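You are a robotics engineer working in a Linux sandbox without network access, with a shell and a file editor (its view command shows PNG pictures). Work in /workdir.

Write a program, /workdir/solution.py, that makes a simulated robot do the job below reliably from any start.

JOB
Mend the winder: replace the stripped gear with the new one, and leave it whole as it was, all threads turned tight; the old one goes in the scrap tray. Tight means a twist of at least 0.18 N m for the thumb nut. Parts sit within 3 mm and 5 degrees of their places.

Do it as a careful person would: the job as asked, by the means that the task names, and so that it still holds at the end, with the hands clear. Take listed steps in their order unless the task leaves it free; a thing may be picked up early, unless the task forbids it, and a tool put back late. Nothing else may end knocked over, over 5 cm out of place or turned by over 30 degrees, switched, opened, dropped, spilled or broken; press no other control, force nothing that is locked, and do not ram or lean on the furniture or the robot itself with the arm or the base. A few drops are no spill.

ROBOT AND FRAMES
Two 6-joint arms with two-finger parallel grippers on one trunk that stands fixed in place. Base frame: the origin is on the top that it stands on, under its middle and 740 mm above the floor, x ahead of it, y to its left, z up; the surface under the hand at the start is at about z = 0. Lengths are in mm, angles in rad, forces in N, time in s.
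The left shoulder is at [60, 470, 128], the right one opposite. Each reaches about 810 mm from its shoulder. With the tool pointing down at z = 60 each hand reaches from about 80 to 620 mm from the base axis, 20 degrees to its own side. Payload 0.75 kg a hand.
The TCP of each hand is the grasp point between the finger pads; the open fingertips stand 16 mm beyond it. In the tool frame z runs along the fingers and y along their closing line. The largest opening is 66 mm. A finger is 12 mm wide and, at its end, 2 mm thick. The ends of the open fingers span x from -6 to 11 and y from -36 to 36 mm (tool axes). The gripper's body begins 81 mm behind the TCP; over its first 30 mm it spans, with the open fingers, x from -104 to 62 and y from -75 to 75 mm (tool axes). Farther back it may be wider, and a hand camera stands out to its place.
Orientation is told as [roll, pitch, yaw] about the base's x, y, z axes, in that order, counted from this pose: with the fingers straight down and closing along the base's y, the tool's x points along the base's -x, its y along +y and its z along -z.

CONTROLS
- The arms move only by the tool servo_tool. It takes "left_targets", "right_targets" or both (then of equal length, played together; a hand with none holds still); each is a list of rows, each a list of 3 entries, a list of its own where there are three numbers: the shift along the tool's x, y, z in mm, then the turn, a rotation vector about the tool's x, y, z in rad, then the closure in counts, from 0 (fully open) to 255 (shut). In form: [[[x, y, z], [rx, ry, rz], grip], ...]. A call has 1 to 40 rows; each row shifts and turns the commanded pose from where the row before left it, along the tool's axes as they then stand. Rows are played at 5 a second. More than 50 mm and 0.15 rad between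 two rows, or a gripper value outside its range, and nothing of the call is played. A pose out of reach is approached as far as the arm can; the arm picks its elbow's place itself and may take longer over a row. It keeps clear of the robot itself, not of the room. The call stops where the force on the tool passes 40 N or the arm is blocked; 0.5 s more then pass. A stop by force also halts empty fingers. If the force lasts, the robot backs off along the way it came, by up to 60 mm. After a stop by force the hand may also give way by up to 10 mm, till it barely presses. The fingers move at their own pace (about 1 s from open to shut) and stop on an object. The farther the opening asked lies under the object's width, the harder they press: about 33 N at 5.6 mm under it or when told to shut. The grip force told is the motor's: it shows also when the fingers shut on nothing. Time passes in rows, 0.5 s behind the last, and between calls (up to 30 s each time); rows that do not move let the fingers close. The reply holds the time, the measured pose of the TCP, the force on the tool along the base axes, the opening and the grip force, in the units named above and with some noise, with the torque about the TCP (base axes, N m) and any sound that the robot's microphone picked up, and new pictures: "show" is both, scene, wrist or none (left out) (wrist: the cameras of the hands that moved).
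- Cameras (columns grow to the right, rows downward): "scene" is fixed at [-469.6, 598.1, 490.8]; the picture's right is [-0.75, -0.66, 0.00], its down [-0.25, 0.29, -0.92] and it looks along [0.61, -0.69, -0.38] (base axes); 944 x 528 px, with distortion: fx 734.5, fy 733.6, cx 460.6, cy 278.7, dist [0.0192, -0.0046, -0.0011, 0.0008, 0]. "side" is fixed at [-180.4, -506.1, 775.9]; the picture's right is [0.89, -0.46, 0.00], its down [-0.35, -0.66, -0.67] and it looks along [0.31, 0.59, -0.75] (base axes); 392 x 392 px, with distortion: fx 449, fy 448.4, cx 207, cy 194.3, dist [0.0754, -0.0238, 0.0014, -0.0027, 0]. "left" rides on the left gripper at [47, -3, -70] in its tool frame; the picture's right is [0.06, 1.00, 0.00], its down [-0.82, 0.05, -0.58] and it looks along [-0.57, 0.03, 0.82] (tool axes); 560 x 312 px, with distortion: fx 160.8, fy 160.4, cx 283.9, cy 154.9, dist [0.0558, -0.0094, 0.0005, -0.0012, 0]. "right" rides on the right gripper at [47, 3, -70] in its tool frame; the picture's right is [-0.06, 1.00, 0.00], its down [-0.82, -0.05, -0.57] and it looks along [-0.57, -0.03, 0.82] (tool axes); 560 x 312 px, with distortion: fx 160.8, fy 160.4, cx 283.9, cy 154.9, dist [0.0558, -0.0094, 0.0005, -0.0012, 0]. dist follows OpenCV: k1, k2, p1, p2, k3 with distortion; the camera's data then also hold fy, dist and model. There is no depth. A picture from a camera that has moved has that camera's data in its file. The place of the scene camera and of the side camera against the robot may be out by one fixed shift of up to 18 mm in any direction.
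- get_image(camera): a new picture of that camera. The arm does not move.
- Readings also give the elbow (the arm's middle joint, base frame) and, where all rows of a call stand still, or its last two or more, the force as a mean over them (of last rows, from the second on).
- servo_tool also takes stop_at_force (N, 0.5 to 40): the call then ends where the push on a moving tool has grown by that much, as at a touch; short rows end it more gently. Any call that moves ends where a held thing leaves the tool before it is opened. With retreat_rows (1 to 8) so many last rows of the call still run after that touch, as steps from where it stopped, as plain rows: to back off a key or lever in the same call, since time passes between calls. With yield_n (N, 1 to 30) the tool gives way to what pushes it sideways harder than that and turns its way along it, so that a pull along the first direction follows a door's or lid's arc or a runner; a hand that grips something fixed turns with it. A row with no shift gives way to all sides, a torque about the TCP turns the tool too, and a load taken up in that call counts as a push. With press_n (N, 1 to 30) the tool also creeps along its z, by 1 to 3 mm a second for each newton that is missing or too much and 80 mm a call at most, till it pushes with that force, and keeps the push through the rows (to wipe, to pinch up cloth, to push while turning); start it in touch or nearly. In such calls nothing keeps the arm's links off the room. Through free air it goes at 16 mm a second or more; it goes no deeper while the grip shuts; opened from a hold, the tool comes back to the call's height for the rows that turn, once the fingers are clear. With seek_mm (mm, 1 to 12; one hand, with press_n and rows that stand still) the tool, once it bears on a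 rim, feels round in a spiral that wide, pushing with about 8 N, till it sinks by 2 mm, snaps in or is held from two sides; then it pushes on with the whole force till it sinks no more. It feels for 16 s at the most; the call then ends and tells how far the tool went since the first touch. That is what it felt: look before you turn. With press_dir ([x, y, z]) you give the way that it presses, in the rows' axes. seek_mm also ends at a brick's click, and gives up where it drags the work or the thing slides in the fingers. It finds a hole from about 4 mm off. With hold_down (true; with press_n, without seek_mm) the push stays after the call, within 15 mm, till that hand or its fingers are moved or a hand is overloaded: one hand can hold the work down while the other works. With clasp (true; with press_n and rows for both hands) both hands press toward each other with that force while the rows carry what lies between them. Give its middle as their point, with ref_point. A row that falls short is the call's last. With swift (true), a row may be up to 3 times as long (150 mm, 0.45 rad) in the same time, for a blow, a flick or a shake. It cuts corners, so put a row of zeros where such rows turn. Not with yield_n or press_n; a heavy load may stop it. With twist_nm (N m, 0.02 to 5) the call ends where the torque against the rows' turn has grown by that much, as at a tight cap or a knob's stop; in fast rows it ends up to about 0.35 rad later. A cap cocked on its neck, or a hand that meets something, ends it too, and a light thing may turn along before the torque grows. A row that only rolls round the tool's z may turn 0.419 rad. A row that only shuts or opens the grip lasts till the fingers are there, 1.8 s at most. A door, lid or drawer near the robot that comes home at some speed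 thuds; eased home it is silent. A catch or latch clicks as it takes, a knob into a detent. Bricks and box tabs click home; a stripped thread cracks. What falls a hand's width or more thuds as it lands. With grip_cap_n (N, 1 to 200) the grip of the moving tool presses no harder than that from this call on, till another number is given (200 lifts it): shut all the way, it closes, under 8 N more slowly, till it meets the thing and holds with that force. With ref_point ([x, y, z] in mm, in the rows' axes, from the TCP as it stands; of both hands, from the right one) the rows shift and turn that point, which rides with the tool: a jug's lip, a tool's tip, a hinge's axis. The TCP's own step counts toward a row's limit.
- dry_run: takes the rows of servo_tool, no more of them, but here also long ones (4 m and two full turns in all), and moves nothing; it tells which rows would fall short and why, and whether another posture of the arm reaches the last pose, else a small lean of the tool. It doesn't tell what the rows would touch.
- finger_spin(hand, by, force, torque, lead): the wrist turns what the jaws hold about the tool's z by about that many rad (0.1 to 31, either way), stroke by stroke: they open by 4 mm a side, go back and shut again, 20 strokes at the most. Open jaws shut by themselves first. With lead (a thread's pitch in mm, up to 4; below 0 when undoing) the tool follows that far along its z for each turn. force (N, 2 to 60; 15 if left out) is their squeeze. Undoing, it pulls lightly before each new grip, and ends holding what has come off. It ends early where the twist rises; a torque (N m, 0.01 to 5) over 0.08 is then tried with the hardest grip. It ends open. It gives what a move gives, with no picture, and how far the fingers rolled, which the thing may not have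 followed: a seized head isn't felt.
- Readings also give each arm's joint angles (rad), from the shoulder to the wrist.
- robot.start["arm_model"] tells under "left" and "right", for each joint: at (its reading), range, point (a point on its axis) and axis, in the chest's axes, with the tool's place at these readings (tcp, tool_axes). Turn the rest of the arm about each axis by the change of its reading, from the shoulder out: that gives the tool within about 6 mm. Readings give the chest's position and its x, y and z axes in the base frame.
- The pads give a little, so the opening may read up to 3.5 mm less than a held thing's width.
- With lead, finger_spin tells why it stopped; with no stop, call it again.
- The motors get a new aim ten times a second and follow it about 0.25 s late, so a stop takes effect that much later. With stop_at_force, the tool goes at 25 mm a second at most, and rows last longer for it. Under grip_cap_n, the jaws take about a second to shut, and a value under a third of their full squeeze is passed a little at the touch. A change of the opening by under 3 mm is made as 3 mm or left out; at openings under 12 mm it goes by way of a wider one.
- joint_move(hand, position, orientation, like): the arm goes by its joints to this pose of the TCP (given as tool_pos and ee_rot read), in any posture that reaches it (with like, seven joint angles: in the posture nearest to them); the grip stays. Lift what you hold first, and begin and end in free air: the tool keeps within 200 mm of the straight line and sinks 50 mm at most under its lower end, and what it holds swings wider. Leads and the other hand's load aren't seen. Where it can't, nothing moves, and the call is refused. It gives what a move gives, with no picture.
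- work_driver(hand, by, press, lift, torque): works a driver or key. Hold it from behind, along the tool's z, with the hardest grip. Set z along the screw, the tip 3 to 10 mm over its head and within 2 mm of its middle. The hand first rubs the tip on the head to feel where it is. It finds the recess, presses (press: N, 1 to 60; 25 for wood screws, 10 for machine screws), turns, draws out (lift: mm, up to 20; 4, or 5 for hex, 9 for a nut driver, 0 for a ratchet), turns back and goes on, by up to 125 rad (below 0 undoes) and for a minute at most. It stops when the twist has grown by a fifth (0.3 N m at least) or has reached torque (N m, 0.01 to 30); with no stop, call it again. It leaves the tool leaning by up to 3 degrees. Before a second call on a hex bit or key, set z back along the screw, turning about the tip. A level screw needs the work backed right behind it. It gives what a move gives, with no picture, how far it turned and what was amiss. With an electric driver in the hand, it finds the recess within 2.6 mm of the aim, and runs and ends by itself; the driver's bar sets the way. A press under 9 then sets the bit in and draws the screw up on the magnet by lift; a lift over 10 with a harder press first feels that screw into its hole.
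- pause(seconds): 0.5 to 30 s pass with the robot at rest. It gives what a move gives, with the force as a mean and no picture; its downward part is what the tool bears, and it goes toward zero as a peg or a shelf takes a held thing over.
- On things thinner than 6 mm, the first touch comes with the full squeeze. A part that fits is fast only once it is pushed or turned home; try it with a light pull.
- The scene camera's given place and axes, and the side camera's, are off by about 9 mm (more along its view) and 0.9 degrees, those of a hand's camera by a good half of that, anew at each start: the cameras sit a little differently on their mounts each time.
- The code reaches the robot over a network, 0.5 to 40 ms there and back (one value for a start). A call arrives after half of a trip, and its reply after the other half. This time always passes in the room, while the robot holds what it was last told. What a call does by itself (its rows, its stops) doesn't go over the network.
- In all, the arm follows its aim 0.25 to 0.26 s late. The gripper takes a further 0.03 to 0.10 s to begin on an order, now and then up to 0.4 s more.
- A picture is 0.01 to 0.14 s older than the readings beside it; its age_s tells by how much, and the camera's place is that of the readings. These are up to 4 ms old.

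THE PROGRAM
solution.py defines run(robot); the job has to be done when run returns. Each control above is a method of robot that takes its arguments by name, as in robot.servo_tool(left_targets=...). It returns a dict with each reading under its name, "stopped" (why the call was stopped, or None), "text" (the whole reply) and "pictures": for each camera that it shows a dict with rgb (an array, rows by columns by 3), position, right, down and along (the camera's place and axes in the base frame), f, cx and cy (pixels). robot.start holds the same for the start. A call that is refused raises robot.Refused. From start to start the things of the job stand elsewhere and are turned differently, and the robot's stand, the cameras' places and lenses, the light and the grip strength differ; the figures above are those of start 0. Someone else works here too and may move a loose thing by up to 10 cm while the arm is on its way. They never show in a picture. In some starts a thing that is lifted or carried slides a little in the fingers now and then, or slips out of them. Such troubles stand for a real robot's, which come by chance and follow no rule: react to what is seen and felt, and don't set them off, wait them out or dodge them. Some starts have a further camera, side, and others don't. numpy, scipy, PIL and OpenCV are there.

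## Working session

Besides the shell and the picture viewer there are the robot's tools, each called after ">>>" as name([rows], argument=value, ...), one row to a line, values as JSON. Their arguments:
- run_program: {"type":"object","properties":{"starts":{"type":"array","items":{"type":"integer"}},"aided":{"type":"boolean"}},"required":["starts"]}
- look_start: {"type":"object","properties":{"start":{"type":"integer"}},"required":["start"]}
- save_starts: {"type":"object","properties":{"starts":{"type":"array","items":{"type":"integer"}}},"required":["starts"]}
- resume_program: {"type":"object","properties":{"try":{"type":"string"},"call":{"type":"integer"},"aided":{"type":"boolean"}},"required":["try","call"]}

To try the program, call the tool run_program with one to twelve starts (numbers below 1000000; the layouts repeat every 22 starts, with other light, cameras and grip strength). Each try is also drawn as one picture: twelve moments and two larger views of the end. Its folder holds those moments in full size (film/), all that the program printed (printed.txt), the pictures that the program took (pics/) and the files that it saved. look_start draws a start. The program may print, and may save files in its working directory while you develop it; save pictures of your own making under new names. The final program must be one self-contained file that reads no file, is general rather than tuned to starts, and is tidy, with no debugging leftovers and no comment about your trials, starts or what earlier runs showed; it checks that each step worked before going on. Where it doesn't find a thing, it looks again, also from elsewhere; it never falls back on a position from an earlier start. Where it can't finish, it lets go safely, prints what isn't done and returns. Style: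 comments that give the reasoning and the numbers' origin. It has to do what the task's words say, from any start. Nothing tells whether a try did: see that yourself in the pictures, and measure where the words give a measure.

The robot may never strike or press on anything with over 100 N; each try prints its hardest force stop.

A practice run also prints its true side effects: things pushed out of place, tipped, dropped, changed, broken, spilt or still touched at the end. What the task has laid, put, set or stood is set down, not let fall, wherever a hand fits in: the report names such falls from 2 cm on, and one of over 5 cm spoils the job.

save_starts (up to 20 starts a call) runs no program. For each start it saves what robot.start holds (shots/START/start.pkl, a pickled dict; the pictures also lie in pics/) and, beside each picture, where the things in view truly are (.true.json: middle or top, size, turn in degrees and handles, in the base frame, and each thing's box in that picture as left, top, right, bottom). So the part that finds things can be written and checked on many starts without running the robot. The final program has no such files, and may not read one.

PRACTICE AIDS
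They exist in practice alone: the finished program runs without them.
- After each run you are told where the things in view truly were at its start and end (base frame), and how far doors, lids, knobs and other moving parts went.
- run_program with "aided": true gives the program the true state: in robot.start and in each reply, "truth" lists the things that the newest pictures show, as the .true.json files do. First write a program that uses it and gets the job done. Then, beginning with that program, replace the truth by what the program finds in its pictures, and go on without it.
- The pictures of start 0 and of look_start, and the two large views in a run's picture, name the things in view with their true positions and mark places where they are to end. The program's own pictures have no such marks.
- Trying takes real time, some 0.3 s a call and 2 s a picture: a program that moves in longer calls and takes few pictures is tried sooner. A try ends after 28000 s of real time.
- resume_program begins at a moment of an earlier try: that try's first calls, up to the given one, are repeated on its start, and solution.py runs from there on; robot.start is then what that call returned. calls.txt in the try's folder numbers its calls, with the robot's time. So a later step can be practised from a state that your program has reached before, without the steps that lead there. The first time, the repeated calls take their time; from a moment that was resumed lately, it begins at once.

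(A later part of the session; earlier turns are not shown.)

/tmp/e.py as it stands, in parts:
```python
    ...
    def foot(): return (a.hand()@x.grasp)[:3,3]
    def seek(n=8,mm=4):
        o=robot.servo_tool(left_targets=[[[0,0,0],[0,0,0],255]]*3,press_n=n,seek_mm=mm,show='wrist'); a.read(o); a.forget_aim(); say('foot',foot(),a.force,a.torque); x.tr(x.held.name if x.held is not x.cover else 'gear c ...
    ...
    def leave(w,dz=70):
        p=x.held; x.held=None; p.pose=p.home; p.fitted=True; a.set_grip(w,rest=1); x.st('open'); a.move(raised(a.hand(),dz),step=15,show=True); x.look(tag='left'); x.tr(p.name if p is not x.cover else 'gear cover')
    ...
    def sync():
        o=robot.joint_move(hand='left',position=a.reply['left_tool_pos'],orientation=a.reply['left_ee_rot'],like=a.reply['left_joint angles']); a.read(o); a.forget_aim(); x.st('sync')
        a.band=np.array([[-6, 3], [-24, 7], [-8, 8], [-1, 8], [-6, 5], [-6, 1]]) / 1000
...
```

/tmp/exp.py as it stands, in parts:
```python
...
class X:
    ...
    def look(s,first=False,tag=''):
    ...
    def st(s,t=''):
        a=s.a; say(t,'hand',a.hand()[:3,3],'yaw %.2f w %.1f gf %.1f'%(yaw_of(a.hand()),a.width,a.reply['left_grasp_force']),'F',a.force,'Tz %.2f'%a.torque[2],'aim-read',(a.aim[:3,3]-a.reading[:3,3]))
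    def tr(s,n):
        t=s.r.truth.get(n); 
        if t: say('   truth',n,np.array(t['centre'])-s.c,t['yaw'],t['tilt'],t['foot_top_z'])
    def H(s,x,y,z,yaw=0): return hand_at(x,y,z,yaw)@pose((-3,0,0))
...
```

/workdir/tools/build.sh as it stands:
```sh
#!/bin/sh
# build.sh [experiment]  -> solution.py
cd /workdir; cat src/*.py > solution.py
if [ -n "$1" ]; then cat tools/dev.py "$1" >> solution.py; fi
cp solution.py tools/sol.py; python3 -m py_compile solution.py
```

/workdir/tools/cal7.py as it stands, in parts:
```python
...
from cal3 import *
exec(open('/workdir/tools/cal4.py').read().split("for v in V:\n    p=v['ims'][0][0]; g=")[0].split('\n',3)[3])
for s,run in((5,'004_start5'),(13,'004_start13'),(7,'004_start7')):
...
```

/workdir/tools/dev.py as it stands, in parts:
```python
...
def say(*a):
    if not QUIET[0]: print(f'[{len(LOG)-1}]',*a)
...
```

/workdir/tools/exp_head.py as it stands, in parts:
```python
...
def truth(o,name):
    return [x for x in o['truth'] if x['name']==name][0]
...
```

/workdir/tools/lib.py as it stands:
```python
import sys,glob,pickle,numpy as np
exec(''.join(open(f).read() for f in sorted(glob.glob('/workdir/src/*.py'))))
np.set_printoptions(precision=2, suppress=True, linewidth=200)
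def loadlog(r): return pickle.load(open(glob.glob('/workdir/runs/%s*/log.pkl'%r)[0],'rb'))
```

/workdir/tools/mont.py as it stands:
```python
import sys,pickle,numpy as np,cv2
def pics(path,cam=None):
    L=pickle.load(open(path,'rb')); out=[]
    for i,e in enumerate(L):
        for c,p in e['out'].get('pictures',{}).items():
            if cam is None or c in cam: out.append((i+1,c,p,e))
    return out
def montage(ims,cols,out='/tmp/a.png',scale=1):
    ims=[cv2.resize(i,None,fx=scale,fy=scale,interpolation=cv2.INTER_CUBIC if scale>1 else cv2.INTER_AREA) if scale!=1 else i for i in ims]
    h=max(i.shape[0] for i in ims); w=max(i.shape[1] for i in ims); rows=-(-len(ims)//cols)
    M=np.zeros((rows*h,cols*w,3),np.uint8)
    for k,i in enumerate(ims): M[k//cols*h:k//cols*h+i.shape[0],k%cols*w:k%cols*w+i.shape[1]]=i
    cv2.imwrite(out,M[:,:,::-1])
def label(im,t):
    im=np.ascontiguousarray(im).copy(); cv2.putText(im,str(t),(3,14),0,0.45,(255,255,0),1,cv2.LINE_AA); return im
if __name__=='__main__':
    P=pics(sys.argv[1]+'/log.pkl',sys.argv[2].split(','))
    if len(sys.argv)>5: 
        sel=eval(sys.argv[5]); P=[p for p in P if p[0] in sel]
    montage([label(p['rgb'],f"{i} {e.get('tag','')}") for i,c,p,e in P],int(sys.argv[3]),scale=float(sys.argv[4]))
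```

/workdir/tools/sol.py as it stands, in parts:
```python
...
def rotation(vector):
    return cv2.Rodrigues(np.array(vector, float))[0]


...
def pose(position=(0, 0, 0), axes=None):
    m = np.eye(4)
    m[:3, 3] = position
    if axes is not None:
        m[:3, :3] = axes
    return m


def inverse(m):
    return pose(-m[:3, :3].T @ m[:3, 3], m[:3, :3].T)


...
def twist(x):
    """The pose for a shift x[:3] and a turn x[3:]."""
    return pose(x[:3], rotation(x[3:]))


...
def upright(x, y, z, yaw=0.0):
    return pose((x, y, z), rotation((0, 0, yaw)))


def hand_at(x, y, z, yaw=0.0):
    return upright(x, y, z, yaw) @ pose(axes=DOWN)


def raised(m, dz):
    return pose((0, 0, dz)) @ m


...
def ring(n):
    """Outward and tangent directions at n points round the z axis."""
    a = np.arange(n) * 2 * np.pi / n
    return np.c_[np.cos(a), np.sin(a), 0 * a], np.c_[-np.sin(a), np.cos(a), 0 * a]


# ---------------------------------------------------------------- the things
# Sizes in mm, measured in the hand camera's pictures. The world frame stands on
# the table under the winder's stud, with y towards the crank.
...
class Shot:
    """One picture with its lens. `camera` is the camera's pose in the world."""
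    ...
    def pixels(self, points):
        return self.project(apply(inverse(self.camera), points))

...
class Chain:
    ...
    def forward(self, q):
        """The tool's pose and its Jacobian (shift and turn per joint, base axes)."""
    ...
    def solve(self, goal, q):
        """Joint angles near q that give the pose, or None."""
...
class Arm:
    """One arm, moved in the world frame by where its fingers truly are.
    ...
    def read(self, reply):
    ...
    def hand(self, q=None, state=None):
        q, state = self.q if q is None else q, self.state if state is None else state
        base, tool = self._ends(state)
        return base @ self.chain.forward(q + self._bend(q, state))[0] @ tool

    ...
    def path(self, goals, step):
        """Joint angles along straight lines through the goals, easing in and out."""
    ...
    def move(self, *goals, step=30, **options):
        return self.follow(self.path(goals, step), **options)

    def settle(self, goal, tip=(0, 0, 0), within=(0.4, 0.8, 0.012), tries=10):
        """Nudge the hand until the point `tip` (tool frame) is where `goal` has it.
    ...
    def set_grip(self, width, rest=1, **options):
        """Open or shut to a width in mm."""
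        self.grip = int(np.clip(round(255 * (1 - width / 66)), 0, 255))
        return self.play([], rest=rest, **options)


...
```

```bash
cd /workdir; cat > tools/k2.py <<'EOF'
from lib import *
class R: pass
L=loadlog('013'); r=R(); r.start=L[0]['out']; a=Arm(r,'left')
for i,e in enumerate(L):
    if i==0 or 'left_tool_pos' not in e['out']: continue
    for row in e['args'].get('left_targets',[]): a.aim=a.aim@twist(np.r_[row[0],row[1]])
    q0=a.q; a.read(e['out'])
    if e['name']=='joint_move' or e['out']['stopped']: a.aim=a.reading
    qa=a.chain.solve(a.aim,a.q); J=a.chain.forward(a.q)[1]
    if i<14 or 143<i<156 or 242<i<290 and i%1==0 and e['args']['left_targets' if e['name']=='servo_tool' else 'hand'] and i not in range(259,275):
        print(i,'dq',np.round((a.q-q0)*1000).astype(int),'e',np.round((qa-a.q)*1000,1),'F',a.force,a.torque,'JF',np.round(J[:3].T@a.force/1000,1)[:3])
EOF
cd tools; python3 k2.py
```

```text
1 dq [ 476  261   22   -2 -284  474] e [ -4.7 -29.8   4.6   6.7  -3.   -3.3] F [  8.1 -16.9   8.6] [ 0.35  0.22 -0.02] JF [ 0.1 -1.  -5.6]
2 dq [  -7  -28  201  -59 -148  718] e [-3.6  5.9  7.6  4.4 -7.1  1.4] F [ 0.3 -2.1  6.4] [ 0.31  0.13 -0.02] JF [ 0.3 -2.3 -2.3]
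3 dq [  72  255 -246    7   -4 -627] e [ 1.7  0.9 -3.4  7.3  0.1 -7.7] F [-6.5 17.  -6.6] [-0.34 -0.22  0.01] JF [-0.4  2.1  5.9]
4 dq [  -1    8   91   -3 -103   -7] e [ -1.7   0.2  13.4   8.1 -10.1  -3.2] F [ 1.4 -1.6  5.9] [0.34 0.28 0.11] JF [-0.3 -2.6 -2.2]
5 dq [  0   2  54   3 -59   1] e [-2.3  7.3  0.7  8.5 -1.3  3.8] F [0.6 1.  5.5] [ 0.44  0.11 -0.06] JF [-0.4 -2.5 -1.4]
6 dq [ 0  0  1 -4 -5  6] e [ -1.4 -11.9  -1.5   3.5  -5.1   0.3] F [-0.4  0.1 -0.4] [0.35 0.19 0.01] JF [0.1 0.2 0.2]
8 dq [ 0  0  0 -2 -1  1] e [ -1.8 -11.6  -1.7   5.   -3.7  -0.5] F [ 0.6 -0.3  0.9] [0.07 0.15 0.01] JF [-0.2 -0.4 -0.4]
9 dq [  -2  -10 -140    7  167   -9] e [ -1.4 -33.9 -10.9   8.4   4.7  -0.4] F [ 1.2  0.3 -8.7] [-0.36 -0.25 -0.05] JF [-0.5  3.9  2.5]
10 dq [ 262  356 -655   -6  294  266] e [  2.5  -7.1  12.3   7.7 -11.6   5.1] F [ -3.1  28.3 -10.5] [-0.4  -0.03 -0.06] JF [-0.7  3.8  6.6]
11 dq [   0  -40  422    2 -387    4] e [ -1.1  -0.1  10.   12.7 -12.1  -1.6] F [ 0.7 -5.4  5.7] [ 0.42  0.01 -0.01] JF [ 0.1 -3.2 -3. ]
12 dq [  2   9  43   0 -52   4] e [ -2.4   1.   13.1  15.1 -13.8  -3.3] F [  1.9 -12.9  13.6] [0.59 0.2  0.05] JF [ 0.1 -7.9 -7.3]
13 dq [-1  5  8  4 -9  0] e [-1.2 -3.6  5.5 11.5 -5.  -3.1] F [ 0.7 -6.3  5. ] [0.4  0.05 0.03] JF [ 0.1 -3.  -3.1]
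144 dq [ -25  789 -746   -5   -5 -518] e [-2.2 -5.6  2.7  9.9 -7.6 -3.9] F [-7.3 14.3 -3.3] [-0.39 -0.09  0.07] JF [0.1 1.8 5.7]
145 dq [ -3  33  50   1 -97   1] e [ -1.   -4.6  25.3  10.8 -24.7  -8.5] F [ 0.6 -2.9  5.7] [0.39 0.13 0.02] JF [ 0.3 -2.5 -2.4]
146 dq [ 0  0  0  1  9 -6] e [  2.3 -37.   12.7   5.8  -5.7  -4.4] F [ 3.4 -8.  -4.9] [-0.39 -0.09  0.1 ] JF [ 0.2  1.5 -1.5]
147 dq [ 0 -1  0 -7  0  1] e [  1.6 -39.8  12.6  11.4 -15.7  -1.3] F [ 1.8 -3.6 -5.8] [-0.15 -0.01 -0.03] JF [0.  2.2 0.2]
148 dq [ 0 -2  0 -1 -4  1] e [  1.8 -41.9  12.8  16.6 -11.4  -0.6] F [ 3.9 -8.1 -6. ] [-0.26 -0.19 -0.02] JF [ 0.1  2.  -1.3]
149 dq [ 0 -3  1  4  4 -1] e [  2.4 -41.6  12.4  13.9  -6.3   1.3] F [ 2.9 -7.1 -5.4] [-0.31 -0.25 -0.05] JF [ 0.2  1.8 -1. ]
150 dq [ -2  17  31   4 -56   0] e [  2.8  -1.9  21.2  12.1 -24.4  -5.9] F [ 0.3 -2.9  5.3] [0.41 0.12 0.03] JF [ 0.4 -2.4 -2.3]
152 dq [ 0  1  4  0 -5 -2] e [  3.3  -2.7  16.9  12.4 -19.1  -3.8] F [ 1.6 -6.1 11.1] [0.61 0.08 0.04] JF [ 0.5 -5.  -5. ]
153 dq [  3 -10 -23  -4  41   4] e [  3.4 -44.8   5.8  11.1 -11.4  -3.4] F [  1.2   1.4 -10.5] [-0.42 -0.08 -0.02] JF [-0.7  4.3  3. ]
154 dq [  0 -46 -45   3  80  -2] e [  0.8 -38.8  -0.1  11.   -5.1   0.4] F [ 0.8  0.7 -9. ] [-0.4  -0.09  0.  ] JF [-0.4  3.7  2.6]
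155 dq [ -1 -26 -65   0  91   4] e [  2.  -40.7   1.4  11.5  -3.6  -3. ] F [  0.7  -0.1 -10.2] [-0.4  -0.07 -0.03] JF [-0.2  4.2  2.8]
243 dq [ 2 -2  2 -1  2  2] e [0. 0. 0. 0. 0. 0.] F [-1.9  1.8  0.1] [-0.2  -0.11  0.02] JF [ 0.2 -0.   0.7]
244 dq [  10  119  173    0 -253    5] e [  0.9   5.8  10.5   1.8 -10.2  -0.6] F [-0.5 -0.4  7.7] [0.45 0.12 0.03] JF [ 0.1 -1.4 -2. ]
245 dq [ -10  100   72    6 -173   -9] e [-5.6  1.5  5.4 -2.6  0.3 -7.1] F [-0.1 -1.1  7.9] [0.38 0.13 0.01] JF [ 0.1 -1.5 -2.1]
246 dq [  3  56  25  -3 -79  -3] e [ 1.   0.1  4.8 -3.5  0.1 -1.1] F [ 0.5 -1.  12.3] [0.25 0.05 0.16] JF [ 0.  -2.4 -2.9]
247 dq [-4 -8  0 -1  0 -2] e [  1.8 -23.8  -1.4  -5.5   2.3   6.2] F [ 0.9 -8.3 -8.5] [-0.14 -0.02  0.09] JF [ 0.6  0.7 -1.6]
249 dq [-2 -2  0  1 -1 -3] e [  3.6 -22.3  -1.3  -6.5   2.8   8.9] F [ 3.3 -8.9 -0.2] [0.34 0.23 0.01] JF [ 0.2 -1.  -3.9]
250 dq [   3 -244 -209   -7  457    6] e [  4.4 -20.6 -13.1  -1.7  10.1   6.4] F [  0.7  -3.3 -10.5] [-0.35 -0.15 -0.06] JF [0.2 1.9 1.9]
251 dq [  -8  741 -759    5   28  297] e [  3.4   0.  -16.6  -1.6   4.5   7.2] F [-5.9 13.5 -3.8] [-0.37 -0.17 -0.02] JF [-0.3  1.8  5.4]
252 dq [  5  27  37  -8 -68   3] e [ 2.1 -3.1  4.1  0.2 -6.7 -2. ] F [ 2.3 -2.3  4.6] [0.36 0.25 0.09] JF [-0.4 -2.  -2.2]
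253 dq [-1  1 -2 12 -1 -3] e [ -0.7 -29.2  -3.1  -2.   -8.1   3.6] F [-1.7  0.1 -3.2] [0.3  0.05 0.02] JF [0.6 1.3 1.1]
254 dq [ 1 -1  1 -7 -1  1] e [ -2.3 -29.9  -5.4  -4.   -7.2  -0.5] F [-0.3 -1.3 -3.3] [0.21 0.2  0.03] JF [0.3 1.3 0.6]
255 dq [-1  0 -1 -6 -2 -3] e [ -1.1 -32.1  -4.   -0.1  -6.    3.1] F [ 1.1 -2.2 -3.2] [0.32 0.2  0.04] JF [0.  1.2 0.1]
256 dq [ 0  0 -1  5  7  2] e [ -1.7 -33.2  -3.9   2.5  -0.8   5.9] F [ 0.3 -0.2 -7.3] [-0.32 -0.2  -0.09] JF [-0.1  2.9  1.9]
257 dq [  3   7  10   0 -26   2] e [ -4.7  -3.1  12.8  -0.2 -16.6  -1.7] F [ 2.8 -6.1 15.5] [0.44 0.49 0.05] JF [ 0.1 -6.6 -6.3]
258 dq [   -1    -1     4     7   -15 -2994] e [-3.1 -1.8  8.1 -8.1  0.5 -7.3] F [-0.4 -5.9  6.9] [-0.13  0.17  0.01] JF [ 1.2 -3.1 -3.5]
275 dq [  0  -4  21   2 -34   8] e [ -1.2 -37.3   0.2  -0.3  -2.2   3.1] F [  6.7 -16.2  -1. ] [ 0.41  0.07 -0.02] JF [ 0.5 -0.5 -5.4]
276 dq [ 2 -3  0 -9  0  6] e [  5.2 -39.3  -4.4  -4.3  -1.9   4.2] F [ 3.9 -6.6 -3.8] [ 0.25  0.17 -0.01] JF [-0.2  1.2 -1.4]
277 dq [    3    -1     2    -7     0 -2992] e [  2.8 -37.8  -7.8   1.6  -0.3  -6.4] F [-0.8  2.2 -8. ] [-0.03 -0.17 -0.01] JF [-0.1  3.4  2.9]
278 dq [   1    0   -4    2    2 2985] e [  1.3 -38.6  -2.8  -0.2  -4.2   7.8] F [ 3.2 -4.5 -5.2] [0.17 0.15 0.  ] JF [-0.4  1.8 -0.4]
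279 dq [    0    -1     1    -3     2 -2973] e [  1.9 -37.3  -4.9   2.1  -4.   -9. ] F [ 1.3 -1.  -5.1] [ 0.3  -0.07  0.  ] JF [-0.3  2.   0.9]
280 dq [   0   -1    0    5   -1 2980] e [  1.9 -37.1  -3.8  -1.9  -4.6  10.4] F [ 1.4 -3.  -5.5] [0.01 0.12 0.02] JF [0.  2.1 0.4]
281 dq [    0     0     1    -5     0 -2973] e [  2.3 -36.2  -5.8   2.2  -2.4 -14.5] F [ 1.6 -1.3 -3.8] [0.29 0.26 0.08] JF [-0.3  1.5  0.4]
282 dq [  -1   -1   -1    6   -2 2979] e [  2.9 -36.2  -3.6  -3.1  -2.1   6. ] F [ 0.2 -1.2 -5.9] [-0.3  -0.1   0.01] JF [0.1 2.4 1.2]
283 dq [   -1    -1     1    -5     6 -2989] e [  3.8 -34.8  -5.6   1.1  -5.9 -10.3] F [ 3.7 -5.5 -1.2] [0.44 0.31 0.13] JF [-0.4  0.2 -1.8]
284 dq [   2   -1   -2    2   -5 2981] e [  1.5 -34.5  -2.9  -0.1  -2.6   7.7] F [ 5.  -9.6 -2.8] [0.34 0.26 0.07] JF [-0.1  0.6 -2.7]
285 dq [ 0  5 -1 -3  0  9] e [-1.  -1.4 -3.2 -2.1 -2.2  0.6] F [-3.4  5.5  2.2] [0.32 0.22 0.06] JF [ 0.2 -0.6  1.5]
286 dq [   -1     1     0    -1     7 -2991] e [  0.3  -1.9  -4.4  -1.9  -7.9 -10.5] F [-7.6 14.   2.7] [-0.25 -0.28  0.05] JF [ 0.2 -0.3  4.4]
287 dq [   0    5    0   -1   -7 2980] e [ 0.2 -7.2 -3.5  0.1 -2.7  9.2] F [-2.9  7.6 -0.7] [-0.35 -0.16 -0.01] JF [-0.3  0.7  2.8]
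288 dq [    1     3    -2     1     4 -2972] e [ -0.5  -9.2  -2.5  -1.4  -4.9 -10.5] F [-6.  10.3  0.6] [-0.24 -0.37  0.04] JF [0.3 0.4 3.7]
289 dq [  -1   -1    1   -2   -2 2977] e [ 0.1 -8.9 -2.7  1.4 -4.6 12. ] F [-2.   3.7  0.9] [ 0.17  0.03 -0.03] JF [ 0.1 -0.1  1.1]
```

```bash
cd /workdir; sed -i "s/^RESUME=.*/RESUME=('013_start5',302)/" /tmp/e.py; cat >> /tmp/e.py <<'EOF'
    a.move(raised(a.hand(),60)); a.move(hand_at(0,100,140,0),hand_at(0,165,130,1.3),show=True); x.held=None; x.nut.fitted=True; x.nut.pose=upright(0,0,58.3); x.look(tag='c')
    def take(part,P,grasp,opening):
        g=P@grasp; back=lambda d:g@pose((0,0,-d)); a.grip=int(255*(1-opening/66))
        a.move(back(55),show=True); x.look(tag='above'); a.move(back(20),step=15,show=True); x.look(tag='near'); a.settle(back(20),within=(1,2,.02),tries=3)
        a.move(g,step=10); a.settle(g,within=(.8,1,.015),tries=4); a.set_grip(0,rest=1,show=True); x.st('shut'); x.look(tag='shut'); x.tr(part.name)
        x.grasp=inverse(a.hand())@P; x.held=part; a.move(raised(a.hand(),100),step=15,show=True); x.look(tag='lift'); x.tr(part.name); assert a.width>15
    def push(part,entry,zs):
        g=lambda z:upright(part.home[0,3],part.home[1,3],z)@inverse(x.grasp)
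        a.move(g(entry+25),show=True); x.look(tag='over'); x.tr(part.name); a.move(g(entry+5),step=8,show=True); x.look(tag='entry'); a.settle(g(entry+5),tip=x.grasp[:3,3],within=(.7,2,.015),tries=4); say('foot',foot()); x.tr(part.name)
        for z in zs:
            a.move(g(z),step=4,learn=False,show=True); say('to',z,'foot',foot(),a.force); x.tr(part.name)
            if foot()[2]>z+3.5 and foot()[2]>entry-3: seek(); sync()
        leave(45,60)
    t=robot.truth['crank']; R=rotation((0,0,np.radians(t['yaw']+90)))@rotation((-np.radians(t['tilt']),0,0)); P=pose(np.array(t['centre'])-x.c-R@[0,21,23.5],R); say(P)
    take(x.crank,P,x.H(0,0,20,1.3),42); push(x.crank,76,(70,64,61,57,52))
    t=robot.truth['yarn cone']; P=upright(*(np.array(t['centre'])-x.c)[:2],0); a.move(hand_at(0,0,190,.6),hand_at(*P[:2,3],190,0))
    take(x.cone,P,x.H(0,0,70,0),50); push(x.cone,70,(64,58,55,51,46))
EOF
cat tools/x_head.py /tmp/e.py > /tmp/exp.py; tools/build.sh /tmp/exp.py
```

```text
(no output)
```

>>> resume_program(try="013_start5", call=302, aided=true)

```text
start 5: the program ran to its end; ended at 711 s after 50 calls; force stops 0; side effects: none; picture: runs/014_start5/film.png
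truly, at the start (base frame, mm): drive gear middle [235.0, 160.0, 47.0], turned -90.0 degrees; cone gear middle [235.0, 55.0, 44.0], turned -90.0 degrees; new gear middle [307.0, -101.0, 11.0], turned -74.0 degrees; gear cover middle [235.0, 115.0, 37.0], turned -90.0 degrees; thumb nut middle [235.0, 100.0, 65.0], turned -90.0 degrees; crank middle [235.0, 181.0, 88.0], turned -90.0 degrees; yarn cone middle [235.0, 55.0, 99.0], turned -90.0 degrees; winder scrap top [230.0, 390.0, 4.0], turned -90.0 degrees; scrap tray middle [230.0, 390.0, 11.0], turned -90.0 degrees; leaflet middle [535.0, 228.0, 133.0], turned -79.0 degrees; yarn cake middle [565.0, -405.0, 30.0], turned -180.0 degrees; yarn cake middle [600.0, -510.0, 30.0], turned -180.0 degrees
truly, at the end (base frame, mm): drive gear middle [235.0, 160.0, 47.0], turned -86.0 degrees; cone gear middle [235.0, 55.0, 44.0], turned -89.0 degrees; new gear middle [307.0, -101.0, 11.0], turned -74.0 degrees; gear cover middle [235.0, 116.0, 37.0], turned -89.0 degrees; thumb nut middle [235.0, 100.0, 64.0], turned -33.0 degrees; crank middle [233.0, 181.0, 88.0], turned -85.0 degrees; yarn cone middle [235.0, 55.0, 100.0], turned -90.0 degrees; winder scrap top [230.0, 390.0, 4.0], turned -90.0 degrees; leaflet middle [535.0, 228.0, 133.0], turned -79.0 degrees; scrap tray middle [230.0, 390.0, 11.0], turned -90.0 degrees; yarn cake middle [565.0, -405.0, 30.0], turned -180.0 degrees; yarn cake middle [600.0, -510.0, 30.0], turned -180.0 degrees
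0, 113.0]
[323] to 57 foot [ 0.1  59.28 65.04] [-2.8  0.  23.1]
[323]    truth crank [ 0. 80. 89.] -87.0 1 [65.0, 113.0]
[324]   > heard: snap
[324] to 52 foot [-0.38 59.6  63.17] [-2.6  1.6 31.2]
[324]    truth crank [-1. 81. 88.] -85.0 1 [64.0, 112.0]
[325] open hand [ 2.51 63.51 72.98] yaw 1.30 w 44.8 gf 0.1 F [-0.6 -1.9  5.6] Tz 0.07 aim-read [ 1.79  4.07 -6.13]
[326] look left match 0.59 n 288 hand [  4.01  64.86 134.02] moved [-0.06 -0.09 -0.27] tilt [ 0.19 -0.8 ]
[326]    truth crank [-2. 81. 88.] -85.0 0 [64.0, 111.0]
[328] look above match 0.68 n 220 hand [ -94.39 -151.55  118.09] moved [ 0.06 -0.52  0.23] tilt [ 1.01 -0.53]
[329] look near match 0.59 n 156 hand [ -98.41 -152.15   88.15] moved [-0.27 -0.26 -0.1 ] tilt [ 0.19 -0.45]
[338] shut hand [ -99.32 -152.17   75.15] yaw -0.00 w 30.4 gf 33.3 F [ 1.3 -8.1 -0.4] Tz -0.05 aim-read [-3.87  2.   17.79]
[338] look shut match 0.57 n 99 hand [ -99.45 -151.87   75.17] moved [-0.15  0.23  0.02] tilt [-0.49 -0.37]
[338]    truth yarn cone [-104. -151.   41.] -90.0 1 [0.0, 82.0]
[339] look lift match 0.91 n 189 hand [ -96.68 -154.38  180.49] moved [ 0.22 -0.03  0.1 ] tilt [-1.03 -0.59]
[339]    truth yarn cone [-101. -155.  146.] -90.0 1 [105.0, 187.0]
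[340] look over match 0.72 n 446 hand [  5.84 -42.93 172.34] moved [-0.11  0.12 -0.05] tilt [-1.54 -0.35]
[340]    truth yarn cone [  1. -44. 138.] -89.0 0 [98.0, 179.0]
[341] look entry match 0.66 n 423 hand [  1.08 -44.27 153.44] moved [ 0.03 -0.05 -0.19] tilt [-1.14 -0.45]
[345] foot [  0.13 -44.21  75.06]
[345]    truth yarn cone [ -1. -46. 116.] -90.0 1 [75.0, 158.0]
[346] to 64 foot [  0.74 -42.51  61.28] [ 0.3 -3.   5.8]
[346]    truth yarn cone [  1. -45. 103.] -89.0 2 [61.0, 144.0]
[347] to 58 foot [  0.1  -43.84  58.42] [  8.3 -15.4   7.8]
[347]    truth yarn cone [  0. -46. 100.] -90.0 1 [59.0, 141.0]
[348] to 55 foot [  0.04 -44.51  58.37] [  5.  -10.7  18.7]
[348]    truth yarn cone [  0. -46. 100.] -90.0 1 [59.0, 141.0]
[349] to 51 foot [  0.32 -44.82  58.27] [ 4.8 -7.5 22.6]
[349]    truth yarn cone [  0. -47. 100.] -90.0 1 [59.0, 141.0]
[350] to 46 foot [  0.52 -45.05  58.21] [ 2.8 -3.8 27.6]
[350]    truth yarn cone [  0. -47. 100.] -90.0 0 [59.0, 140.0]
[351] open hand [  4.28 -45.88 118.18] yaw -0.00 w 45.2 gf 0.0 F [ 1.1 -2.5  4.7] Tz 0.00 aim-read [-1.02  3.43 -6.71]
[352] look left match 0.68 n 680 hand [  3.76 -46.4  183.35] moved [-0.45  0.05 -0.1 ] tilt [-0.56 -0.16]
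[352]    truth yarn cone [  0. -45. 100.] -90.0 0 [59.0, 140.0]
```

```bash
cd /workdir; cat runs/014*/printed.txt | head -42 | cut -c1-170; tail -1 runs/014*/calls.txt; python3 tools/mont.py runs/014_start5 left 3 1 "range(304,400,1)"
```

```text
[304] look c match 0.79 n 104 hand [ -4.07 163.14 134.08] moved [-0.43 -0.51 -0.1 ] tilt [-1.09 -0.78]
[304] [[  1.     0.     0.    -1.  ]
 [  0.     0.96   0.29 168.05]
 [  0.    -0.29   0.96   3.67]
 [  0.     0.     0.     1.  ]]
[305] look above match 0.78 n 117 hand [ -1.25 190.19  78.33] moved [-0.25 -0.38  0.27] tilt [-18.02  -0.83]
[306] look near match 0.80 n 107 hand [ -1.38 178.06  44.16] moved [-0.03 -0.13 -0.01] tilt [-17.53  -0.64]
[312] shut hand [  1.03 177.22  22.12] yaw 1.32 w 22.6 gf 33.3 F [-0.1 -0.3  0.4] Tz 0.07 aim-read [4.27 3.22 1.35]
[312] look shut match 0.86 n 85 hand [  0.91 177.06  22.23] moved [-0.19 -0.26  0.15] tilt [-17.01  -0.75]
[312]    truth crank [  0. 195.  20.] -88.0 17 [-13.0, 52.0]
[313] look lift match 0.61 n 148 hand [  0.89 181.98 123.1 ] moved [0.41 0.16 0.3 ] tilt [-16.78  -1.46]
[313]    truth crank [  0. 200. 120.] -88.0 17 [88.0, 153.0]
[314] look over match 0.72 n 156 hand [  6.97  66.07 121.46] moved [-0.16  0.29  0.27] tilt [ 0.4  -0.72]
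[314]    truth crank [  6.  83. 125.] -88.0 3 [100.0, 149.0]
[315] look entry match 0.70 n 122 hand [  4.29  61.97 103.4 ] moved [ 0.23 -0.33  0.27] tilt [ 0.6  -0.73]
[319] foot [-0.27 61.54 80.48]
[319]    truth crank [  1.  82. 104.] -88.0 3 [79.0, 129.0]
[320] to 70 foot [ 0.79 60.68 70.76] [ 0.8 -0.5  5.2]
[320]    truth crank [ 2. 81. 94.] -89.0 2 [70.0, 118.0]
[321] to 64 foot [ 0.63 59.98 65.88] [ 0.4 -3.4 11.9]
[321]    truth crank [ 1. 81. 89.] -88.0 2 [65.0, 113.0]
[322] to 61 foot [ 0.36 59.54 65.6 ] [ 0.6  0.4 16.8]
[322]    truth crank [ 1. 80. 89.] -88.0 1 [65.0, 113.0]
[323] to 57 foot [ 0.1  59.28 65.04] [-2.8  0.  23.1]
[323]    truth crank [ 0. 80. 89.] -87.0 1 [65.0, 113.0]
[324]   > heard: snap
[324] to 52 foot [-0.38 59.6  63.17] [-2.6  1.6 31.2]
[324]    truth crank [-1. 81. 88.] -85.0 1 [64.0, 112.0]
[325] open hand [ 2.51 63.51 72.98] yaw 1.30 w 44.8 gf 0.1 F [-0.6 -1.9  5.6] Tz 0.07 aim-read [ 1.79  4.07 -6.13]
[326] look left match 0.59 n 288 hand [  4.01  64.86 134.02] moved [-0.06 -0.09 -0.27] tilt [ 0.19 -0.8 ]
[326]    truth crank [-2. 81. 88.] -85.0 0 [64.0, 111.0]
[328] look above match 0.68 n 220 hand [ -94.39 -151.55  118.09] moved [ 0.06 -0.52  0.23] tilt [ 1.01 -0.53]
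[329] look near match 0.59 n 156 hand [ -98.41 -152.15   88.15] moved [-0.27 -0.26 -0.1 ] tilt [ 0.19 -0.45]
[338] shut hand [ -99.32 -152.17   75.15] yaw -0.00 w 30.4 gf 33.3 F [ 1.3 -8.1 -0.4] Tz -0.05 aim-read [-3.87  2.   17.79]
[338] look shut match 0.57 n 99 hand [ -99.45 -151.87   75.17] moved [-0.15  0.23  0.02] tilt [-0.49 -0.37]
[338]    truth yarn cone [-104. -151.   41.] -90.0 1 [0.0, 82.0]
[339] look lift match 0.91 n 189 hand [ -96.68 -154.38  180.49] moved [ 0.22 -0.03  0.1 ] tilt [-1.03 -0.59]
[339]    truth yarn cone [-101. -155.  146.] -90.0 1 [105.0, 187.0]
[340] look over match 0.72 n 446 hand [  5.84 -42.93 172.34] moved [-0.11  0.12 -0.05] tilt [-1.54 -0.35]
[340]    truth yarn cone [  1. -44. 138.] -89.0 0 [98.0, 179.0]
[341] look entry match 0.66 n 423 hand [  1.08 -44.27 153.44] moved [ 0.03 -0.05 -0.19] tilt [-1.14 -0.45]
[345] foot [  0.13 -44.21  75.06]
352 711.4 s servo_tool
```

```bash
cd /workdir
cat > tools/lay.py <<'EOF'
from lib import *
import json
ims=[]
for s in range(22):
    T={}
    for f in glob.glob(f'/workdir/shots/{s}/pics/*.true.json')+glob.glob(f'/workdir/shots/{s+22}/pics/*.true.json'):
        for t in json.load(open(f))['things']:
            if 'centre' in t: T[t['name']+(str(t['centre']) if 'cake' in t['name'] else '')]=t
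    im=np.full((280,420,3),255,np.uint8); P=lambda x,y:(int(210-y*.36),int(240-x*.36))
    for n,t in T.items():
        c=t['centre']; a=np.radians(t['yaw']); u=np.array([np.cos(a),np.sin(a)]); v=np.array([-u[1],u[0]]); h=np.array(t['size'][:2])/2
        if n=='thumb nut': h=np.array([124,57]); u=np.array([0,1.]); v=np.array([1.,0])
        pts=np.array([P(*(c[:2]+i*h[0]*u+j*h[1]*v)) for i,j in((1,1),(1,-1),(-1,-1),(-1,1))])
        cv2.polylines(im,[pts],True,(255,0,0) if n=='new gear' else (0,0,0),1)
    cv2.circle(im,P(0,0),18,(0,0,255))
    for y in(470,-470): cv2.circle(im,P(60,y),38,(0,0,255)); cv2.circle(im,P(60,y),int(560*.36),(0,200,0))
    cv2.putText(im,str(s),(3,14),0,.5,(0,0,0)); ims.append(im)
    g=T.get('new gear',{}).get('centre'); w=T['thumb nut']['centre'] if 'thumb nut' in T else None
    print(s,w,g,g and (int(np.hypot(g[0]-60,g[1]-470)),int(np.hypot(g[0]-60,g[1]+470))),T['leaflet']['centre'][:2],T['leaflet']['yaw'],sorted(set(n[:9] for n in T))if s==0 else '')
sys.path.insert(0,'/workdir/tools'); from mont import montage
montage(ims,4)
L=loadlog('014'); print([(k,v) for k,v in L[324]['out'].items() if k not in('pictures','truth','text') and not k.startswith('right')])
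EOF
cd tools; python3 lay.py
```

```text
0 [135.0, 0.0, 65.0] [46.0, -242.0, 11.0] (712, 228) [391.0, 130.0] -86.0 ['cone gear', 'crank', 'drive gea', 'gear cove', 'leaflet', 'new gear', 'scrap tra', 'thumb nut', 'yarn cake', 'yarn cone']
1 [285.0, 100.0, 65.0] [131.0, -38.0, 11.0] (512, 437) [546.0, 288.0] -95.0 
2 [285.0, 100.0, 65.0] [101.0, 73.0, 11.0] (399, 544) [555.0, 255.0] -80.0 
3 [235.0, 100.0, 65.0] [130.0, -173.0, 11.0] (646, 305) [422.0, 244.0] -88.0 
4 [235.0, 200.0, 65.0] [287.0, -78.0, 11.0] (593, 452) [449.0, 177.0] -94.0 
5 [235.0, 100.0, 65.0] [307.0, -101.0, 11.0] (622, 444) [535.0, 228.0] -79.0 
6 [235.0, 150.0, 65.0] [194.0, -73.0, 11.0] (559, 419) [531.0, 248.0] -83.0 
7 [285.0, 200.0, 65.0] [294.0, -12.0, 11.0] (535, 514) [573.0, 222.0] -79.0 
8 [285.0, 150.0, 65.0] [240.0, -125.0, 11.0] (621, 389) [500.0, 300.0] -80.0 
9 [285.0, 50.0, 65.0] [215.0, -167.0, 11.0] (655, 340) [492.0, 286.0] -92.0 
10 [235.0, 100.0, 65.0] [83.0, 199.0, 11.0] (271, 669) [417.0, 214.0] -90.0 
11 [285.0, 150.0, 65.0] [251.0, -83.0, 11.0] (585, 431) [598.0, 290.0] -89.0 
12 [235.0, 200.0, 65.0] [167.0, -16.0, 11.0] (497, 466) [456.0, 244.0] -90.0 
13 [135.0, 0.0, 65.0] [239.0, -108.0, 11.0] (605, 403) [344.0, 176.0] -95.0 
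14 [235.0, 50.0, 65.0] [135.0, -220.0, 11.0] (694, 261) [463.0, 216.0] -88.0 
15 [285.0, 150.0, 65.0] [125.0, 14.0, 11.0] (460, 488) [508.0, 288.0] -83.0 
16 [135.0, 0.0, 65.0] [203.0, -205.0, 11.0] (689, 301) [456.0, 218.0] -82.0 
17 [235.0, 150.0, 65.0] [117.0, 39.0, 11.0] (434, 512) [467.0, 170.0] -110.0 
18 [235.0, 100.0, 65.0] [143.0, -187.0, 11.0] (662, 294) [483.0, 199.0] -103.0 
19 [285.0, 150.0, 65.0] [234.0, -78.0, 11.0] (574, 428) [509.0, 368.0] -104.0 
20 [235.0, 200.0, 65.0] [143.0, -25.0, 11.0] (501, 452) [447.0, 227.0] -96.0 
21 [235.0, 100.0, 65.0] [96.0, 66.0, 11.0] (405, 537) [461.0, 153.0] -100.0 
[('stopped', None), ('t', 670.3), ('left_tool_pos', [242.4, 167.2, 81.5]), ('left_ee_rot', [-0.035, -0.052, 1.299]), ('left_ft_force', [-2.6, 1.6, 31.2]), ('left_ft_torque', [0.36, 0.7, 0.03]), ('left_gripper_width', 21.8), ('left_grasp_force', 33.3), ('left_joint angles', [1.063, 0.103, 0.0, 1.951, -0.068, 1.1, 2.391]), ('left_elbow', [104.0, 390.9, 420.0]), ("left joints allow a turn about the tool's z of", [5.411, -0.524]), ('chest position', [-0.0, -0.0, 128.0]), ('chest axes', [[1.0, 0.0, 0.0002], [0.0, 1.0, 0.0002], [-0.0002, -0.0002, 1.0]]), ('heard', 'snap')]
```

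View /tmp/a.png

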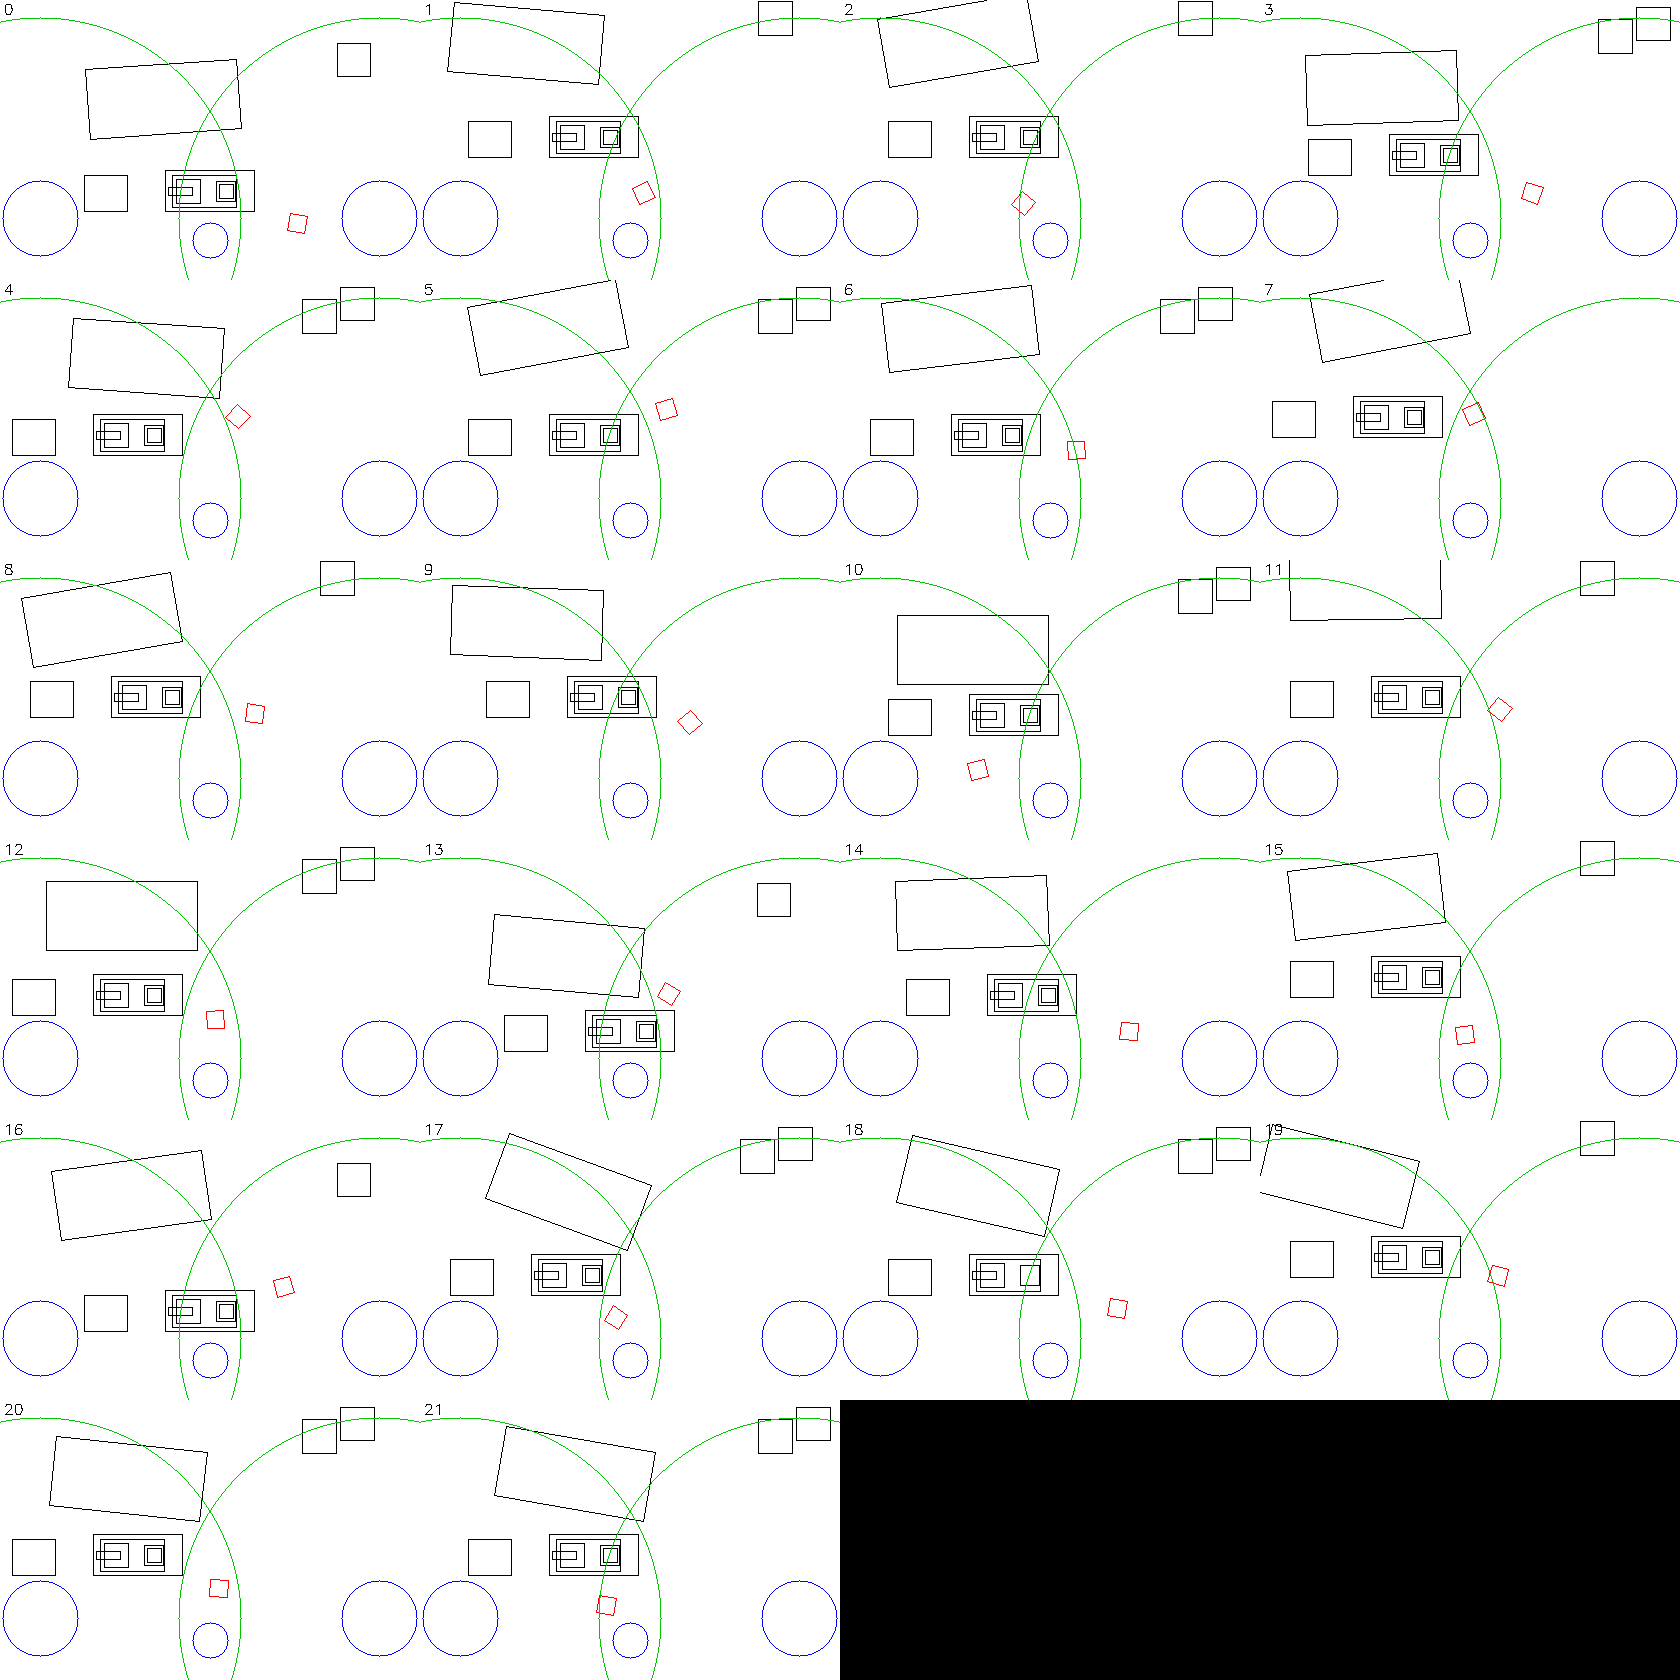

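```bash
cd /workdir; cat > tools/g1.py <<'EOF'
from lib import *
import json
from mont import montage,label
ims=[]
for s in range(40):
  d=pickle.load(open(f'/workdir/shots/{s}/start.pkl','rb'))
  for h in('left','right'):
    for t in json.load(open(f'/workdir/shots/{s}/pics/000_{h}.true.json'))['things']:
        if t['name']=='new gear':
            b=t['box']; cx,cy=(b[0]+b[2])//2,(b[1]+b[3])//2; im=d['pictures'][h]['rgb']
            if 8<cy<150 and 20<cx<540:
                c=cv2.getRectSubPix(im,(56,44),(cx,cy)); ims.append(label(cv2.resize(c,None,fx=3,fy=3,interpolation=cv2.INTER_CUBIC),f'{s}{h[0]} {int(np.median(c))}/{int(np.percentile(c.mean(2),97))}'))
montage(ims,9)
EOF
cd tools; python3 g1.py; cp /tmp/a.png /tmp/b.png; cat > /tmp/m.py <<'EOF'
import sys; sys.path.insert(0,'/workdir/tools')
from lib import *
from mont import montage
ims=[]
for s,c in((0,'scene'),(0,'side'),(5,'scene'),(13,'scene'),(7,'scene'),(16,'scene')):
    d=pickle.load(open(f'/workdir/shots/{s}/start.pkl','rb')); sh=Shot(d['pictures'][c]); im=d['pictures'][c]['rgb'].copy()
    for z,r,x in((0,55,0),(50,55,0),(120,45,0),(200,25,-40),(300,25,-80),(400,25,-120)):
        for u in sh.pixels(ring(40)[0]*r+[x,0,z]): cv2.circle(im,tuple(int(v) for v in u),1,(255,0,255),-1)
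    for u in sh.pixels(np.c_[np.full(40,-100),np.linspace(-500,500,40),np.zeros(40)]): cv2.circle(im,tuple(int(v) for v in u),1,(255,255,0),-1)
    ims.append(cv2.resize(im,None,fx=400/im.shape[0],fy=400/im.shape[0]))
montage(ims,2)
EOF
python3 /tmp/m.py
```

```text
Traceback (most recent call last):
  File "/workdir/tools/g1.py", line 10, in <module>
    b=t['box']; cx,cy=(b[0]+b[2])//2,(b[1]+b[3])//2; im=d['pictures'][h]['rgb']
      ~^^^^^^^
KeyError: 'box'
```

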